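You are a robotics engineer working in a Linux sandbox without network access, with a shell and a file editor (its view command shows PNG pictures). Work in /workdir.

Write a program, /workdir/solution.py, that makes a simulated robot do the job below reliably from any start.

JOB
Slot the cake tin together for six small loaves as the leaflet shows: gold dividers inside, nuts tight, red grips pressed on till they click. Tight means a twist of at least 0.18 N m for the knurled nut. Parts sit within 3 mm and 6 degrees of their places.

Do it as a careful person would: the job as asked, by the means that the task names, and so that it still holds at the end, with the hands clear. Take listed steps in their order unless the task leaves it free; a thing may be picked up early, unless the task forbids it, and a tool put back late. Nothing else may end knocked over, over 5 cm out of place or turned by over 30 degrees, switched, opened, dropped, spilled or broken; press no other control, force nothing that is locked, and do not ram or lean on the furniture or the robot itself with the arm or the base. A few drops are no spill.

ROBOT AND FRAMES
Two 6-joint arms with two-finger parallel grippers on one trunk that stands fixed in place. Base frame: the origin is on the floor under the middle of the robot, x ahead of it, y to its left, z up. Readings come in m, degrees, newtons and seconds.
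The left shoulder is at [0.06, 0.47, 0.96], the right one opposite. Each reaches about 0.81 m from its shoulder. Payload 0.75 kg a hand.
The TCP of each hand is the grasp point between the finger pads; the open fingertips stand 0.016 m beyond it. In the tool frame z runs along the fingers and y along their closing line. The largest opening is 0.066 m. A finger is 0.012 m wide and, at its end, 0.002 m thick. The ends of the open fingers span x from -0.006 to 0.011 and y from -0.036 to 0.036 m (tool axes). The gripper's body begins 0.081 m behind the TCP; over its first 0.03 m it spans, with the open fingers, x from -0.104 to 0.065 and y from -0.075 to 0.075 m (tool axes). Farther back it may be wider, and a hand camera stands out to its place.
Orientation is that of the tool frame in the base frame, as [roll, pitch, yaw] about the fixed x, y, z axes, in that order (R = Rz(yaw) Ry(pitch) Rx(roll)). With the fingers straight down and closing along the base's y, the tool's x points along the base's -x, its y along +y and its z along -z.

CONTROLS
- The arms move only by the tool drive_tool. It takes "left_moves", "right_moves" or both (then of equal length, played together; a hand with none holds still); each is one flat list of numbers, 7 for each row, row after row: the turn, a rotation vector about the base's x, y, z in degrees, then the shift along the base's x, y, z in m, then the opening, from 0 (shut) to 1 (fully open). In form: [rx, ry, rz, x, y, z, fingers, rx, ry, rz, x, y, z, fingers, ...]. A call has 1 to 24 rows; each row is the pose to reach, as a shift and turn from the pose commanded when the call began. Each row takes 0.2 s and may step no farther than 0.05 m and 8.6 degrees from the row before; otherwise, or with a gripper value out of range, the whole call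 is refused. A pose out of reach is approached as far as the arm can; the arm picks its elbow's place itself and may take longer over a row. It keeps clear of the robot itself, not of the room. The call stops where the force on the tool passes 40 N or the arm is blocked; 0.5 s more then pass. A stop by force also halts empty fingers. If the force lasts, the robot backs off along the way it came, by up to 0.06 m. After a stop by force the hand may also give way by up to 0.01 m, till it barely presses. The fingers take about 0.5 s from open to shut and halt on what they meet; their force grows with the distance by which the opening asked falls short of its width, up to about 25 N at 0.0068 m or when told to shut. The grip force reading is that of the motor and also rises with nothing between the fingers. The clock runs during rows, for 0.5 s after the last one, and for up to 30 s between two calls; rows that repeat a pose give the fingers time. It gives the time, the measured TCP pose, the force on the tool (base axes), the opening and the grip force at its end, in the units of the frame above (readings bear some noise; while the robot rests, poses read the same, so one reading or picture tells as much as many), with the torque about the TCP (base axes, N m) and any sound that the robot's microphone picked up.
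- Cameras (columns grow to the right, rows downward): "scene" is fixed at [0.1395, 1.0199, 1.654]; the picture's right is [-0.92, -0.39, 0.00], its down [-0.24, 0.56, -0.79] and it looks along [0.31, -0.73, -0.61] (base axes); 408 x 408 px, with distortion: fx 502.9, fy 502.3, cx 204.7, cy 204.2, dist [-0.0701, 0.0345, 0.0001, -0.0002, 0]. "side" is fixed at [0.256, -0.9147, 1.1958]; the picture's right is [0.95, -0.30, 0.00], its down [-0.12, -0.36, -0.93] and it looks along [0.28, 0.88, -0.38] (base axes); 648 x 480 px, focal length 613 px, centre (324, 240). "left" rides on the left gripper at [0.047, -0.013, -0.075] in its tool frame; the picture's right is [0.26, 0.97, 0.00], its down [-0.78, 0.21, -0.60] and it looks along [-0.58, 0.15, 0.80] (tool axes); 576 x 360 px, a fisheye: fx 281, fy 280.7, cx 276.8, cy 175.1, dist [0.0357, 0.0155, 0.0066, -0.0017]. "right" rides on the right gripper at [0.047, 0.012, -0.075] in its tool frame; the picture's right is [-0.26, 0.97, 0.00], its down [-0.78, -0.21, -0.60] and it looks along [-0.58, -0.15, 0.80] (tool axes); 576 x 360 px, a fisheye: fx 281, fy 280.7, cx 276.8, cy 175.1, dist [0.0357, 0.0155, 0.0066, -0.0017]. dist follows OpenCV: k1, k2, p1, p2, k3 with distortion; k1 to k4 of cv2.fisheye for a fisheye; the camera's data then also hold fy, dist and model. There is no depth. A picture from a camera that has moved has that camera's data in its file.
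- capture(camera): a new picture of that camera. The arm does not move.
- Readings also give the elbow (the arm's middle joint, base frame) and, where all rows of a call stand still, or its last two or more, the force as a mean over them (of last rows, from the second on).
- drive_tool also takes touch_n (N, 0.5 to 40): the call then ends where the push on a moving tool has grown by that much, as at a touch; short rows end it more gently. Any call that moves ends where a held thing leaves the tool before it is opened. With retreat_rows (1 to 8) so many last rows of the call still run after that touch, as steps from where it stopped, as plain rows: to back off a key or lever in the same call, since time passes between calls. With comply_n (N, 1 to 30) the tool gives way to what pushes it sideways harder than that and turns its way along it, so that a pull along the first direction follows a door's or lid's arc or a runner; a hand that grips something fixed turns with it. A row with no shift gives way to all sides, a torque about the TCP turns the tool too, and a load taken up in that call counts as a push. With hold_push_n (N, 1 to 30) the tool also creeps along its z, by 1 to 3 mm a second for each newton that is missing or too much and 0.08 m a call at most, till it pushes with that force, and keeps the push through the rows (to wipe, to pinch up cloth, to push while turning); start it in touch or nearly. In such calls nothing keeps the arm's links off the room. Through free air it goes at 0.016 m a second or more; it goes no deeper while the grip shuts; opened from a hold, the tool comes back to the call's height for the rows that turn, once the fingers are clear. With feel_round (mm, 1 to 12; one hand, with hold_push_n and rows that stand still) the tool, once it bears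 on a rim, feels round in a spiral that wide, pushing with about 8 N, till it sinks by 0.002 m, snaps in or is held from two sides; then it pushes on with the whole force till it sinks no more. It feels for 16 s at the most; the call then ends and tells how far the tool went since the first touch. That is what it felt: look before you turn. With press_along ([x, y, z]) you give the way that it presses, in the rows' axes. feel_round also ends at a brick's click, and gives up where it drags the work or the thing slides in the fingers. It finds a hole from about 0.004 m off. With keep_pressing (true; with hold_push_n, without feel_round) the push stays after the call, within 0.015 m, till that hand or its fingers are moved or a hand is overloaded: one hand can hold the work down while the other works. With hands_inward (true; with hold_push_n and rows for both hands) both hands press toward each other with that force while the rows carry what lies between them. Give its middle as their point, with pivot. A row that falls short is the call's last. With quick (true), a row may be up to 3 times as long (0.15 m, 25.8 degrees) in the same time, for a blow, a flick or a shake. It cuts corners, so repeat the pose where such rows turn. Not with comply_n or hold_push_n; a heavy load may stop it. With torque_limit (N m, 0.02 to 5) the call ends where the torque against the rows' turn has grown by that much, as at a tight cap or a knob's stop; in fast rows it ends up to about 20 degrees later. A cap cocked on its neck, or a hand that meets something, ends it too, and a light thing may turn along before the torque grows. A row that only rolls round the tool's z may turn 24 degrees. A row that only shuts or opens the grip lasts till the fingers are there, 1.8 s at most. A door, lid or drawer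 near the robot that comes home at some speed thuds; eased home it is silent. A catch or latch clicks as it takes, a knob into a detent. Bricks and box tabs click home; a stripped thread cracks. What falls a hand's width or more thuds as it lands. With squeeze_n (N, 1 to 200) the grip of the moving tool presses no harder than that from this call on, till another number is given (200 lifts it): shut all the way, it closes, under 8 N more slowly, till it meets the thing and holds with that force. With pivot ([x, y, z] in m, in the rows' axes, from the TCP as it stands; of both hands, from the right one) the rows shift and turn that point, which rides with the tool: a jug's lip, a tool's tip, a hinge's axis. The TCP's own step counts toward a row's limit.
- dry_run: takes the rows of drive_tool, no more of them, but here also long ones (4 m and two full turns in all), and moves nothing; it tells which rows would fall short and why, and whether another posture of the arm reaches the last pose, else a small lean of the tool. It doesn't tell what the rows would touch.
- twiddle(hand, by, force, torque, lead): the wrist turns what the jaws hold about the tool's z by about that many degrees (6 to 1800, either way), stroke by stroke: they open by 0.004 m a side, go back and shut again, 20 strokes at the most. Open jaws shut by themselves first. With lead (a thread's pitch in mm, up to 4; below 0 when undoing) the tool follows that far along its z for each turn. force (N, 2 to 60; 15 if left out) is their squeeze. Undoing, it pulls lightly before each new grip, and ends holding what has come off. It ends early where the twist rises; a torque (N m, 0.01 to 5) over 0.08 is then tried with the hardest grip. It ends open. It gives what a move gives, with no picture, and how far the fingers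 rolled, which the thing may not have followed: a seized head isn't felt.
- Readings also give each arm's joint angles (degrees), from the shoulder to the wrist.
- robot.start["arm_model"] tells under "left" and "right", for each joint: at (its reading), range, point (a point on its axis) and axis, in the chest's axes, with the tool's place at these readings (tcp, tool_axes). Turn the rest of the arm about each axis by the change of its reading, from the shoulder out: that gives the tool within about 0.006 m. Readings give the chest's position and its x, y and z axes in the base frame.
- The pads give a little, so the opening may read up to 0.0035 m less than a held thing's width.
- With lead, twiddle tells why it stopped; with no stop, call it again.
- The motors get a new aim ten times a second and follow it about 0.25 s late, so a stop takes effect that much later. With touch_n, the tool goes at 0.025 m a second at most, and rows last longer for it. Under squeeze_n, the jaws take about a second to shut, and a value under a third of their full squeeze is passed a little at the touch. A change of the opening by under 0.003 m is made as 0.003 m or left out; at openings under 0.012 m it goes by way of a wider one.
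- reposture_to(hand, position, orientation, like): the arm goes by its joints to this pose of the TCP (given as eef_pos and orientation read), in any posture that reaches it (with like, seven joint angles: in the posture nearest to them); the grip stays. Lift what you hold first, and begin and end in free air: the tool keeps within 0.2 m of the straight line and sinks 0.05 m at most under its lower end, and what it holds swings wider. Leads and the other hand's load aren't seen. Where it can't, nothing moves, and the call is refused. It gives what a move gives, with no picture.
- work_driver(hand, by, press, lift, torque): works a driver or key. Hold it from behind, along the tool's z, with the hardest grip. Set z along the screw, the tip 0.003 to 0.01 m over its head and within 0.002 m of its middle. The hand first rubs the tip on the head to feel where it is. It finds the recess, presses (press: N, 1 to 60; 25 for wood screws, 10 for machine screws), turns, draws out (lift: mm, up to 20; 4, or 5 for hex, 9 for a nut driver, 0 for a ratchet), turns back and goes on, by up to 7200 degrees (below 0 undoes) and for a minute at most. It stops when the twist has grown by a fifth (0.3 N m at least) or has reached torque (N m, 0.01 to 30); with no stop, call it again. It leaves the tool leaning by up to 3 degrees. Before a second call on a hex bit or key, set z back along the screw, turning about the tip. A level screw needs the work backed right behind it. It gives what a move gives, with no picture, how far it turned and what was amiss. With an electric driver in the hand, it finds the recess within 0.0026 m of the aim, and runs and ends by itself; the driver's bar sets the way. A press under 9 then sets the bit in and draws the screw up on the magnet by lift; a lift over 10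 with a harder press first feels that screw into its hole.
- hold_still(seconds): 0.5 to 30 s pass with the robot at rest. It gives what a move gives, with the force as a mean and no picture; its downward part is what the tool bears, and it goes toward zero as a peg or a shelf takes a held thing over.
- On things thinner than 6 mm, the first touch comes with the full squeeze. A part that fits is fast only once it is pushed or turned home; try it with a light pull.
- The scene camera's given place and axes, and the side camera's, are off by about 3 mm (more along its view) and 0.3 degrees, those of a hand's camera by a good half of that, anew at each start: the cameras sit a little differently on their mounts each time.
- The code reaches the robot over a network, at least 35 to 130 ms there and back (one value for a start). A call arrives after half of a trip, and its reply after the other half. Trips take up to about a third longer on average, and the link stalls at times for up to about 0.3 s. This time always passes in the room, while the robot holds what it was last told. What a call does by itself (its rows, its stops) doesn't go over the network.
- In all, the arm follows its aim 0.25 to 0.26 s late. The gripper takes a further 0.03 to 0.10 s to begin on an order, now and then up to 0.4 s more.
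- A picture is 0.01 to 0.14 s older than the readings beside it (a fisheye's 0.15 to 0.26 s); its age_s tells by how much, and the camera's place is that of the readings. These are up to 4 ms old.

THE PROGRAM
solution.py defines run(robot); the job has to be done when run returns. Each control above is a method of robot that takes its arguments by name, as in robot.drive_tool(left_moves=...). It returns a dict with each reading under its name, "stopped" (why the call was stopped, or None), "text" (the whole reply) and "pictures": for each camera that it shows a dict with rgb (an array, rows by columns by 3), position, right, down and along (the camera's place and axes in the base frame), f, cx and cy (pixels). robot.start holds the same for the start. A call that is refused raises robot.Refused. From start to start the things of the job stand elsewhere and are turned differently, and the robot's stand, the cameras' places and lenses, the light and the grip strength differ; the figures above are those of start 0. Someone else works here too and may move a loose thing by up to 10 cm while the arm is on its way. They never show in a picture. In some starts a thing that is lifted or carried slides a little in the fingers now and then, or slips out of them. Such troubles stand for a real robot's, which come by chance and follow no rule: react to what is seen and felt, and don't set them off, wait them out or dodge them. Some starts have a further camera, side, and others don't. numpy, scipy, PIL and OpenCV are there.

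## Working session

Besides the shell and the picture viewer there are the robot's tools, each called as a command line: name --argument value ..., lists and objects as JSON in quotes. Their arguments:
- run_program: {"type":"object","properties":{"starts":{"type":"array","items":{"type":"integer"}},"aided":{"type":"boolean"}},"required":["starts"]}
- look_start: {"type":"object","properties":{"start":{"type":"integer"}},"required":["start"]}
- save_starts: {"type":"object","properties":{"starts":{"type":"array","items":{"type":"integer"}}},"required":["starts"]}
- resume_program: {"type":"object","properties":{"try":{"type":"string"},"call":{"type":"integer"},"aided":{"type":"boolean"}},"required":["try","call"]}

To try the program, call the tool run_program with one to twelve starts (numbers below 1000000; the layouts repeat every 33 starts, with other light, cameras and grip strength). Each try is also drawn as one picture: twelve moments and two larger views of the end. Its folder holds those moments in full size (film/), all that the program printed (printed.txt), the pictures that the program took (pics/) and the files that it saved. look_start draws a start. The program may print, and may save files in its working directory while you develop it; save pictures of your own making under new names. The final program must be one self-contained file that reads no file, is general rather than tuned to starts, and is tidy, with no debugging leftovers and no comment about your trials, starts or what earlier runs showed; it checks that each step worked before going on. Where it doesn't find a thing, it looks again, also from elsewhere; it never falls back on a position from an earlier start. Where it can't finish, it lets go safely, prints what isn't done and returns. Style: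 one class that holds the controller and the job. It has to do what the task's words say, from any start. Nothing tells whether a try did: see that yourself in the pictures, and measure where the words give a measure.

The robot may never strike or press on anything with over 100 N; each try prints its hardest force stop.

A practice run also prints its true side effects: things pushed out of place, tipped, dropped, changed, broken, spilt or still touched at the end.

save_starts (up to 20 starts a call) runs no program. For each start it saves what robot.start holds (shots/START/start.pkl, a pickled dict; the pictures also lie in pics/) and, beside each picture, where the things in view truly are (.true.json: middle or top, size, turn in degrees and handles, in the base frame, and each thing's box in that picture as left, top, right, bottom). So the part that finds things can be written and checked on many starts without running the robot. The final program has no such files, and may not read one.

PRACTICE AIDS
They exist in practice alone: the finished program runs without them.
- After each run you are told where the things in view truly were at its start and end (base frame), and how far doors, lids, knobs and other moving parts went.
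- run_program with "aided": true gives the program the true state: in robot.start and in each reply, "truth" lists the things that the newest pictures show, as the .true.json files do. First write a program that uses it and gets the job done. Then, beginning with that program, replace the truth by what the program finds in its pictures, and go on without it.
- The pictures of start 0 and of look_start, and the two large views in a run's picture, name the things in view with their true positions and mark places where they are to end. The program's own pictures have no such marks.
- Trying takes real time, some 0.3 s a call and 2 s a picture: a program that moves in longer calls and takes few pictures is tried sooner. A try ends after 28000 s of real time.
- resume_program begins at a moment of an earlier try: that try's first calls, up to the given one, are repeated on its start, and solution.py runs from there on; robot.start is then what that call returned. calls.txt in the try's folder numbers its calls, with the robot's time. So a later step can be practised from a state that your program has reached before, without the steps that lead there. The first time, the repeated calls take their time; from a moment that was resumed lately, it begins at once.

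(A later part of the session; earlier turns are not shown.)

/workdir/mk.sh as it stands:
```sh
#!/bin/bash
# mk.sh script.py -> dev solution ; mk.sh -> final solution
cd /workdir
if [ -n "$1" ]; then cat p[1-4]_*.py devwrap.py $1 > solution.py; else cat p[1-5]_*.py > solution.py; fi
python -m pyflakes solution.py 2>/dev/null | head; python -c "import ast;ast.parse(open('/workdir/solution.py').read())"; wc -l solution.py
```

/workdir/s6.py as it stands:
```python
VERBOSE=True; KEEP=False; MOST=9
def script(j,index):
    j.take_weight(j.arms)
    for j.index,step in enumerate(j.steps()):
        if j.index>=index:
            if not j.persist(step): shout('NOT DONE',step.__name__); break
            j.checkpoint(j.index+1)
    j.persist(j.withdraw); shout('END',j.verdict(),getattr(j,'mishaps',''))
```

```bash
cd /workdir && cat p4_b_survey.py p4_e_walls.py
```

```text
    # ---- finding things

    def locate(self, node, views, low, high, yaws):
        """Searches a part of the table for the plate or a stand, with the walls that it carries."""
        group = [node] + [wall for wall in self.walls if hangs_on(wall, node)]
        known = [body for body in self.bodies if not hangs_on(body, node)]
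        fixed = [view for view in views if view.node.parent is None]
        guesses = []
        for some in [fixed] * bool(fixed) + [[view] for view in views if view.node.parent is not None]:
            for frame, merit in sweep(some, node, group, low, high, yaws, solids_of(known), count=2):
                taken = any(apart(frame, body.local)[0] < 0.18 for body in known if body.parent is None)
                if merit > 3 and not taken and all(apart(frame, other)[0] > 8 * MM for other in guesses):
                    guesses.append(frame)
        before, best = node.local, None
        self.loosen(node, planar(12, 3), anew=True)
        for node.local in guesses:
            result = self.weigh(views, group + known, 6000)
            count, share = self.evidence(result, node)
            result.frame, result.worth = node.local, result.merit - 0.3 * result.count.sum()
            if count > 30 and share > 0.42 and (best is None or result.worth > best.worth):
                best = result
        node.local = before if best is None else best.frame
        if best is not None:
            self.bodies = known + group + [body for body in without(self.bodies, *known, *group)]
            self.believe(best)
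        return best is not None

    def reconcile(self, views):
        """Fits the belief to some views, and calibrates an arm anew if its picture doesn't agree with the rest."""
        result = self.weigh(views, self.bodies, 6000)
        doubtful = [(arm, view) for view, share in zip(views, result.by_view) for arm in self.arms
                    if view.node.parent is arm.hand and share < 0.64]
        if doubtful:
            for node in (self.plate, self.small, self.large):
                self.loosen(node, planar(2, 0.4))
            for arm, view in doubtful:
                self.calibrate(arm, view)
            result = self.weigh(views, self.bodies)
        if result.total > 0.4:
            self.believe(result)

    def survey(self):
        """Finds the stands and the plate, which way the pegs run and which walls are gold."""
        regions = [(self.small, (0.35, 0.05), (0.72, 0.52), np.arange(-114, -65, 3) * DEG),
                   (self.large, (0.35, -0.55), (0.72, -0.1), np.arange(-24, 25, 3) * DEG),
                   (self.plate, (0.3, -0.25), (0.72, 0.25), np.arange(-45, 45, 3) * DEG)]
        kept = []
        for left, right, lean in (((0.34, 0.3), (0.37, -0.1), -6), ((0.33, 0.1), (0.37, -0.36), -3),
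                                  ((0.3, 0.45), (0.3, -0.02), -14), ((0.42, 0.3), (0.42, -0.25), 0)):
            self.fly([(arm, pose((*place, 1.04), hand_axes(0, lean * DEG)))
                      for arm, place in zip(self.arms, (left, right))], 1.0)
            views = self.views(*self.arms, fixed=True)
            if self.bodies:
                self.reconcile(views)
            for _ in range(2):
                found = [region for region in regions if self.locate(region[0], views, *region[1:])]
                regions = without(regions, *found)
                if found:
                    self.reconcile(views)
            if not regions:
                for view in views:
                    view.by_hand, view.node = view.node.parent is not None, make_node(world(view.node))
                kept += views
                if len(kept) > len(views) and self.tell_pegs([view for view in kept if view.by_hand]):
                    break
        else:
            raise RuntimeError("can't make out the " + (regions[0][0].name if regions else "pegs"))
        for stand, golden in ((self.small, 1), (self.large, 2)):
            order = np.argsort(-goldness(kept, stand.walls, solids_of(self.bodies)))
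            for rank, index in enumerate(order):
                stand.walls[index].gold = rank < golden
            stand.home = stand.local
        self.front = apply(self.small.local, box_corners(*self.small.shape.boxes[0]))[:, 0].min()
        # The leaflet leans behind the stands, and the hands keep out of there.
        x, y = self.front + 0.365, (self.small.local + self.large.local)[1, 3] / 2
        self.backdrop = np.array([(x + 0.3 * z, y + side, TABLE + z)
                                  for side in np.linspace(-0.18, 0.18, 19) for z in np.linspace(0, 0.33, 17)])

    def tell_pegs(self, views):
        """Turns the plate's frame so that its x runs along the pegs' rows. False if the pictures don't tell."""
        solids = solids_of(without(self.bodies, self.plate))
        frames = [self.plate.local @ flat(0, 0, 0, angle) for angle in (0, 90 * DEG)]
        found = [peg_darkness(views, frame, solids) for frame in frames]
        dark = [np.mean(values) if values else 0.08 for values in found]
        if not any(found) or abs(dark[0] - dark[1]) < 0.12:
            return False
        self.plate.local = frames[np.argmax(dark)]
        self.loosen(self.plate, planar(1.5, 0.4), anew=True)
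        return True

    def find_again(self, node, *arms):
        """Searches around its last place for the plate or a stand, with these hands' cameras and the fixed ones."""
        place, views = node.local[:3, 3], self.views(*arms, fixed=True)
        found = self.locate(node, views, place - 0.13, place + 0.13, yaw_of(node.local) + np.arange(-42, 43, 3) * DEG)
        if found:
            self.reconcile(views)
        return found

    def confirm(self, node, *arms):
        """Looks at the plate or a stand, and searches for it if it isn't where it was. True if it was there."""
        count, share = self.evidence(self.look(*arms), node)
        if count > 15 and share > 0.4:
            return True
        for attempt in range(3):
            if attempt:
                heading = bearing(arms[0], node.local[:3, 3]) + (attempt - 1) * 0.5
                self.fly([(arms[0], self.viewpoint(arms[0], node.local[:3, 3], 0.3, heading))], CARRY_HEIGHT)
            if self.find_again(node, *arms):
                return False
        raise RuntimeError(f"can't find the {node.name}")

    def board_edge(self, place):
        """How far a place lies outside the small stand's board, and the heading that leads out over the nearest edge."""
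        distance, out = off_board(self.small.local, self.small.shape, place)
        return distance, yaw_of(self.small.local) + np.arctan2(out[1], out[0])

    def supports(self, place, size):
        """The floors on which a thing of this size may lie at a place, and the edge on which it may lean, if any."""
        outside, heading = self.board_edge(place)
        on_plate = np.abs(apply(inverse(self.plate.local), place)[:2]).max() < PLATE_HALF
        floors = [TABLE + BOARD_THICK] * int(outside < 7 * MM) + [TABLE + PLATE_THICK * on_plate] * int(outside > 5 * MM)
        return floors, heading if -5 * MM < outside < size + 10 * MM else None

    def note_loose(self, view, low, high):
        """Brings the list of loose nuts and grips up to date with what a view shows of a part of the table."""
        others = [body for body in self.bodies if body.parent is not None]
        solids = solids_of(others) + [(self.plate.local, np.array([[(-0.11, -0.11, 0), (0.11, 0.11, 0.1)]]))] * any(
            body.parent is self.plate for body in others)
        eye, found = world(view.node)[:3, 3], []
        for name, shape, spot, fit_part, least in (("nut", NUT, spot_nuts, fit_nut, 0.5),
                                                   ("grip", GRIP, spot_grips, fit_grip, 0.4)):
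            for guess in spot(view, solids, low, high):
                result = fit_part([view], guess, *self.supports(guess[:3, 3], shape.points[:, 0].max()), others)
                part = make_node(result.frame, None, shape, name)
                part.flat, part.range = result.flat, length(result.frame[:3, 3] - eye)
                shows = np.isfinite(seen_colours([view], apply(part.local, shape.points), [])).mean()
                fresh = all(apart(part.local, other.local)[0] > 0.015 for other in found)
                if result.merit > least and shows > 0.85 and fresh:
                    found.append(part)
        for old in self.loose:
            place = world(old)[:3, 3]
            around = place + np.c_[circle(0.02, 6), np.zeros(6)]
            in_sight = (not np.isnan(seen_colours([view], around, solids)).any() and length(place - eye) < 0.3
                        and np.all((low < around[:, :2]) & (around[:, :2] < high)))
            same = [part for part in found if part.name == old.name and length(part.local[:3, 3] - place) < 0.02]
            if same and same[0].range > 1.5 * old.range and apart(same[0].local, world(old))[0] < 6 * MM:
                found = without(found, same[0])
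            elif same or in_sight:
                self.loose = without(self.loose, old)
        for part in found:
            if self.board_edge(part.local[:3, 3])[0] < 0:
                hang(part, self.small)
        self.loose += found

    def scan(self, low, high):
        """Looks for nuts and grips with the left hand's camera, and first for the small stand if that has moved."""
        result = self.look(self.left)
        count, share = self.evidence(result, self.small)
        if count > 40 and share < 0.33 and self.find_again(self.small, self.left):
            result = self.look(self.left)
        self.note_loose(result.views[0], low, high)

    def parts(self, name):
        return [part for part in self.loose if part.name == name]

    def missing(self):
        """Whether fewer nuts or grips are known to lie loose than the tin still needs."""
        bare = [place.name for place in self.corners + self.sides if place.part is None]
        return any(len(self.parts(name)) < bare.count(name) for name in bare)

    def search_loose(self, near=None):
        """Looks over the table, first around a place if one is given, till no nut or grip is missing."""
        arm = self.left
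        places = [] if near is None else [near, *near + np.c_[circle(0.075, 5), np.zeros(5)]]
        places += [apply(self.small.local, (x, y, 0)) for x, y in (
            (0.11, -0.1), (-0.08, -0.1), (0.19, -0.14), (0, -0.2), (-0.2, -0.05), (0.07, 0.04), (-0.08, 0.05),
            (0.2, -0.02), (-0.2, -0.18), (0.3, -0.12), (0, -0.08), (0.2, 0.1), (-0.3, -0.1))]
        places += list(self.plate.local[:3, 3] + np.c_[circle(0.18, 8), np.zeros(8)])
        for place in places:
            if not self.missing():
                break
            arm.opening = OPEN
            self.fly([(arm, self.viewpoint(arm, place, 0.26))], CARRY_HEIGHT)
            self.scan((self.front - 0.1, -0.3), (self.front + 0.33, 0.72))

    # ---- walls

    def wall_hold(self, arm, wall, frames, surroundings=()):
        """The best hold, in its own frame, of a wall that is to be at these poses, with these points around it."""
        crossing = wall.shape is CROSS_WALL
        choices = []
        for offset, lean, heading in product((-60, -45, -30, -18, 18, 30, 45) if crossing else (-60, -45, -15, 0, 15, 45),
                                             range(0, 41, 8), (0, np.pi)):
            hold = flat(0, 0, 0, heading) @ pinch((offset * MM, 0, WALL_HIGH - 8 * MM), hand_axes(0, lean * DEG), 9 * MM)
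            tools = [frame @ hold for frame in frames]
            strain = max(effort(arm, tool) for tool in tools + [shifted(tools[-1], 0.075 * Z), shifted(tools[0], 0.02 * Z)])
            swing = max(abs(wrap(yaw_of(frame) + heading - bearing(arm, frame[:3, 3]))) for frame in frames)
            cost = strain ** 2 + 10 * max(0, strain - 1) + (offset / 50) ** 2 + lean / 80 + swing / 5
            choices.append(Record(tool=hold, strain=strain, cost=cost, tools=tools))
        for choice in sorted(choices, key=lambda choice: choice.cost):
            if all(min(room(tool, WALL_OPENING, points, TABLE)) > 6 * MM for tool, points in zip(choice.tools, surroundings)):
                return choice
        raise RuntimeError("no room to hold a wall")

    def pinch_wall(self, arm, wall, goal, around_goal):
        """Shuts a hand on a wall's top edge, in a way that also suits the pose to which the wall is to go."""
        for _ in range(4):
            seen = world(wall)
            hold = self.wall_hold(arm, wall, [seen, goal], [self.obstacles(wall), around_goal]).tool
            arm.opening = WALL_OPENING
            self.fly([(arm, shifted(seen @ hold, 0.05 * Z))])
            if self.confirm(wall.parent, arm) and apart(world(wall), seen)[0] < 0.015:
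                if self.close_on([(arm, world(wall) @ hold)], 2 * MM):
                    return
                self.let_go(WALL_OPENING, arm, height=0.06)
                self.loosen(wall.parent, planar(3, 1))
        raise RuntimeError("can't get hold of a wall")

    def slide_stand(self, arm, stand, wall, shift):
        """Slides a stand over the table by one of its walls."""
        self.pinch_wall(arm, wall, shifted(world(wall), shift), self.backdrop)
        self.drag(arm, stand, shift, WALL_OPENING)

    def drag(self, arm, stand, shift, opening):
        """Shifts a stand on which a hand has shut, and lets go of it."""
        before, way, lead = arm.hand.local, unit(shift), length(shift) + 3 * MM
        for _ in range(4):
            self.drive({arm.side: self.route(arm, [shifted(before, lead * way)], 8 * MM)}, True)
            moved = (arm.hand.local - before)[:3, 3] * (1, 1, 0) - 2 * MM * way
            if (shift - moved) @ way < 3 * MM:
                break
            lead += 0.7 * (shift - moved) @ way
        self.relax(arm)
        stand.local = shifted(stand.local, moved)
        self.loosen(stand, planar(4, 2))
        self.let_go(opening, arm, height=0.06)
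        self.confirm(stand, arm)

    def return_stand(self, arm, stand):
        """Slides an empty stand back by one of its clips, if it has come far from where it stood."""
        arm.opening = OPEN
        self.fly([(arm, self.viewpoint(arm, stand.local[:3, 3], 0.3))], CARRY_HEIGHT)
        self.loosen(stand, planar(3, 1))
        self.confirm(stand, arm)
        for _ in range(4):
            seen = stand.local
            back = (stand.home - seen)[:3, 3]
            if length(back) < STAND_LEEWAY:
                return
            shift, headings = back - 0.02 * unit(back), yaw_of(seen) + np.array([0.5, -0.5]) * np.pi
            holds = [hold for clip in stand.shape.boxes[1:] for hold in self.holds_at(
                arm, apply(seen, clip.mean(0) + 3 * MM * Z), 5 * MM, CLIP_OPENING, headings, range(0, 41, 8), stand)]
            tool = min(holds, key=lambda hold: hold.cost + effort(arm, shifted(hold.tool, shift)) ** 2).tool
            arm.opening = CLIP_OPENING
            self.fly([(arm, shifted(tool, 0.06 * Z))])
            self.confirm(stand, arm)
            if self.close_on([(arm, stand.local @ inverse(seen) @ tool)], CLIP_LONG):
                self.drag(arm, stand, shift, CLIP_OPENING)
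            else:
                self.let_go(CLIP_OPENING, arm, height=0.06)
        raise RuntimeError(f"can't slide the {stand.name} back")

    def stand_slide(self, tin):
        """How far the small stand has to come nearer for the left hand to take its farthest wall."""
        wall = self.small.walls[-1]
        seat = facing(tin @ wall_seat(self.far_first(LONG_ROWS, False, tin)[0], False), yaw_of(world(wall)))
        for distance in (0, *np.arange(0.02, 0.11, 0.01)):
            shift = -distance * self.small.local[:3, 1]
            if self.wall_hold(self.left, wall, [shifted(world(wall), shift), seat]).strain < 0.97:
                break
        return shift

    @staticmethod
    def far_first(rows, crossing, tin):
        return sorted(rows, key=lambda row: -(tin @ wall_seat(row, crossing))[0, 3])

    def lift_wall(self, arm, wall):
        self.pinch_wall(arm, wall, self.plate.local @ wall.seat, self.obstacles(wall))
        frame = inverse(arm.hand.local) @ world(wall)
        # The pads have squared the wall up between them.
        grasped = apply(inverse(frame), PAD) * (1, 0, 1)
        square = turn(np.cross(frame[:3, 1], np.sign(frame[1, 1]) * Y)) @ frame[:3, :3]
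        self.hold(arm, wall, pose(PAD - square @ grasped, square))
        self.loosen(wall, spread(0, 0), anew=True)
        self.rise(0.03, arm, step=8 * MM)
        self.rise(0.06, arm, step=0.02)

    def find_in_hand(self, arm, view):
        """Finds a nut or a grip between the fingers, in the hand's own picture."""
        doubt = np.sqrt(np.diag(self.doubt)[arm.pad.rows])
        for slip in (2.5, 5):
            self.loosen(arm.pad, spread((slip, 0.25, slip), (0.3, slip, 0.3)), anew=True)
            result = self.weigh([view], [arm.held], 2000)
            if result.count.sum() > 8 and result.total > 0.4:
                arm.pad.local = arm.pad.local @ nudge((result.gain @ result.state)[arm.pad.rows])
                break
        self.loosen(arm.pad, doubt, anew=True)

    def loose_walls(self):
        """The long walls that stand between their pegs with no cross wall to hold them upright."""
        locked = any(wall.parent is self.plate for wall in self.large.walls)
        return [wall for wall in self.small.walls if wall.parent is self.plate and not locked]

    def see_leans(self, views):
        """Finds how the loose walls lean, as they may tip against their pegs at any time."""
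        for wall in self.loose_walls():
            doubt = np.sqrt(np.diag(self.doubt)[wall.rows])
            doubt[3] = 4 * DEG
            wall.local = wall.local @ pose(0, turn(-lean_of(wall) / 2 * X))
            self.loosen(wall, doubt, anew=True)
            result = self.weigh(views, [wall], 2000)
            if result.count.sum() > 8 and result.total > 0.45:
                wall.local = wall.local @ pose(0, turn((result.gain @ result.state)[wall.rows[3]] * X))
                doubt[3] = DEG
            self.loosen(wall, doubt, anew=True)

    def see_held(self, arm, *watchers):
        """Looks how a held part sits in the fingers, allowing for more slip till it is found."""
        part = arm.held
        for attempt in range(3):
            if attempt:
                self.go([(arm, within_reach(arm, shifted(arm.hand.local, 8 * MM * Z) @ flat(0, 0, 0, 3 * DEG)))])
            views = self.views(arm, *watchers)
            if part.name != "wall":
                self.find_in_hand(arm, views[0])
            self.see_leans(views)
            for slip in (1, 3, 9) if part.name == "wall" else (1, 2):
                self.loosen(self.plate, planar(0.7, 0.2) * (slip if attempt else slip == 1))
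                self.loosen(arm.pad, slip * spread((0.7, 0, 0.7), (0, 0.7, 0)))
                result = self.weigh(views, without(self.bodies, part) + [part], 1500 * slip)
                count, share = self.evidence(result, arm.pad)
                if count > 8 and share > (0.5 if watchers else 0.35) and self.evidence(result, self.plate)[1] > 0.4:
                    self.believe(result)
                    return
        raise RuntimeError(f"can't see the {part.name} in the hand")

    def tool_for(self, arm, seat):
        """The tool pose that brings the held part to a place on the plate."""
        return self.plate.local @ seat @ inverse(world(arm.held)) @ arm.hand.local

    def watch(self, watcher, target, tool, heading=None):
        """Takes a hand to where it sees the target and leaves room for the other hand at and above a tool pose."""
        watcher.opening = OPEN
        poses = [shifted(tool, rise * Z) for rise in (0, 0.06, 0.12)]
        self.fly([(watcher, self.viewpoint(watcher, target, 0.27, heading, 45, poses))], CARRY_HEIGHT)

    def watch_wall(self, watcher, wall, tool):
        goal = self.plate.local @ wall.seat
        heading = yaw_of(facing(goal @ flat(0, 0, 0, np.pi / 2), bearing(watcher, goal[:3, 3])))
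        self.watch(watcher, goal[:3, 3] + 0.06 * Z, tool, heading)

    def mesh(self, arm, tool):
        """Works a cross wall to and fro on its way down, so that the walls under it find its slots however they lean."""
        leans = [SLOT_DEEP * wall.local[1, 2] for wall in self.loose_walls()] or [0]
        along, leads = self.plate.local[:3, 1], np.zeros(2)
        for stroke in range(14):
            down = shifted(arm.hand.local, -min(1 + stroke, 3.5) * MM * Z)
            above = down[2, 3] - tool[2, 3]
            if above < PEG_HIGH + 4 * MM:
                break
            side = np.clip((max(leans) + min(leans)) / 2 + (-1) ** stroke * stroke * MM / 2, -4 * MM, 4 * MM)
            lead = np.clip(leads[stroke % 2], -5 * MM, 5 * MM)
            self.drive({arm.side: self.route(arm, [down, shifted(tool, above * Z + (side + lead) * along)], 2.5 * MM)}, True)
            leads[stroke % 2] += 0.7 * (side - (arm.hand.local - tool)[:3, 3] @ along)

    def lower_wall(self, arm, wall):
        """Lowers the held wall into its seat, setting it straight before each narrow place. Returns the height left."""
        tool, crossing = self.tool_for(arm, wall.seat), wall.shape is CROSS_WALL
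        self.watch_wall(self.other(arm), wall, tool)
        self.fly([(arm, shifted(tool, 0.098 * Z))], CARRY_HEIGHT)
        gates, blocks = [0.084, 0.074, 0.039] if crossing else [0.084, 0.02], 0
        while blocks < len(FEELING):
            self.see_held(arm, self.other(arm))
            tool, bias = self.tool_for(arm, wall.seat @ pose(FEELING[blocks])), arm.bias
            self.go([(arm, within_reach(arm, shifted(tool, gates.pop(0) * Z)))], 0.9 * MM, 0.012, rounds=4)
            if gates and gates[0] > 0.07:
                continue
            if crossing and not gates:
                arm.bias = bias
                if blocks or self.loose_walls():
                    self.mesh(arm, tool)
            end = gates[0] + 4 * MM if gates else 0
            left = self.lower(arm, shifted(tool, end * Z))
            if left < 4 * MM and not gates:
                return left
            if left >= 4 * MM:
                gates.insert(0, left + end + 6 * MM)
                blocks += 1
        raise RuntimeError("a wall doesn't go down into its place")

    def seat_error(self, wall):
        """Looks at a wall in the tin. Returns how far its foot is off its place; slots leave a cross wall only its height."""
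        self.look(*self.arms)
        feet = np.array([(-PEG_AT, 0, PEG_HIGH / 2), (PEG_AT, 0, PEG_HIGH / 2)])
        misses = apply(wall.local, feet) - apply(wall.seat, feet)
        misses[:, 2] = np.maximum(misses[:, 2], 0)
        return length(misses * ((0, 0, 0.8) if wall.shape is CROSS_WALL else (1, 1.2, 1))).max()

    def place_wall(self, arm, wall, row):
        crossing = wall.shape is CROSS_WALL
        wall.seat = inverse(self.plate.local) @ facing(self.plate.local @ wall_seat(row, crossing), yaw_of(world(wall)))
        for attempt in range(4):
            if wall.parent is self.plate and self.seat_error(wall) < (2.5 + attempt / 4) * MM:
                wall.done = True
                return
            if arm.held is None:
                self.lift_wall(arm, wall)
            left = self.lower_wall(arm, wall)
            for standing in self.loose_walls() if crossing else []:
                standing.local = standing.local @ pose(0, turn(-lean_of(standing) * X))
            hang(wall, self.plate)
            wall.local = wall.seat @ pose((inverse(wall.seat) @ wall.local)[:3, 3] * X)
            high = 1.5 + max(0, left) / MM / 2
            self.loosen(wall, spread((1.5, 0.6, high), (1, 0.7, 0.3)) if crossing else spread((2, 2, high), (1, 0.7, 0.8)), True)
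            if crossing:
                self.loosen_walls(MM)
                for long_wall in self.small.walls:
                    self.loosen(long_wall, spread((0.5, 0.2, 0), (0.7, 0, 0)))
            self.relax(arm)
            self.let_go(0.016, arm, height=0.06)
        raise RuntimeError("a wall doesn't stay in its place")

    def place_walls(self, arm, stand, golden, rows):
        """Moves the silver or the gold walls of a stand into the tin, the far ones first."""
        walls = [wall for wall in stand.walls[::-1] if wall.gold == golden]
        for wall, row in zip(walls, self.far_first(rows, stand is self.large, self.plate.local)):
            if not wall.done:
                self.place_wall(arm, wall, row)

    def walls_shift(self):
        """How far the slotted walls are believed to stand from the plate's middle, along the pegs' rows."""
        return np.mean([apply(wall.local, WALL_HIGH / 2 * Z)[0] - wall.seat[0, 3] for wall in self.large.walls])

    def walls_offset(self):
        """Looks how far the slotted walls have slid."""
        self.loosen_walls(1.5 * MM)
        self.look(*self.arms)
        return self.walls_shift()

    def centre_walls(self):
        """Slides the slotted walls to the plate's middle, as the pegs don't hold them there."""
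        arm = self.right
        dividers = sorted((wall for wall in self.large.walls if wall.gold), key=lambda wall: world(wall)[0, 3])
        wall = self.present(dividers, lambda frame, wall: self.wall_hold(arm, wall, [frame @ wall.local] * 2).strain - 0.2)
        tool = world(wall) @ self.wall_hold(arm, wall, [world(wall)] * 2).tool
        self.watch_wall(self.left, wall, tool)
        self.fly([(arm, shifted(tool, 0.06 * Z))])
        for attempt in range(4):
            if abs(self.walls_offset()) < (0.9 + attempt / 4) * MM:
                return
            self.pinch_wall(arm, wall, world(wall), self.backdrop)
            before, first = arm.hand.local, self.walls_offset()
            offset, lead = first, 0
            for _ in range(6):
                if offset * np.sign(first) < 0.4 * MM:
                    break
                lead -= offset + 0.3 * MM * np.sign(first)
                self.drive({arm.side: self.route(arm, [shifted(before, lead * self.plate.local[:3, 0])])}, True)
                offset = self.walls_offset()
            self.relax(arm)
            self.let_go(0.016, arm, height=0.06)
        raise RuntimeError("the walls don't stay in the plate's middle")
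```

```bash
cd /workdir && pkill -f "python sim.py"; sleep 1; timeout 570 python sim.py 0 13 2>&1 | tail -5 | cut -c1-400
```

```text
0 cpu52 t763 n482 move_nut h810 move_grip h810 roll91 slide_l37 turn15/15 slide_s50 l(-14,24,0.9) l(-14,32,0.5) slide_s17 l(1,32,0.4) r(-18,0,0.0) r(-18,0,0.0) r(-18,0,0.0) r(-18,0,0.0) h810 nut0.1 turn9/9 h810 nut0.1 turn15/17n h810 nut0.1 turn16/19n h810 nut0.1 h855 press(32,0.3) turn11/11nn move_grip h810 roll6 h810 press(32,0.3) {}
13 cpu47 t840 n532 move_grip h810 roll90 slide_l37 turn14/14 slide_s100 l(-14,40,1.0) l(-14,40,1.0) slide_s67 l(-44,40,1.1) r(-18,0,0.1) r(-18,0,0.0) r(-18,0,0.0) r(-18,0,0.0) turn7/7 h810 nut0.4 turn17/17 h810 nut0.6 turn14/14 h825 nut0.4 turn14/17nn turn5/5n move_nut h810 h810 nut0.6 turn16/16nn h810 press(32,0.4) turn18/31nn turn14/14nn move_grip h810 roll6 h810 press(32,0.4) {}
```

```bash
cd /workdir && ./mk.sh s6.py
```

```text
2988 solution.py
```

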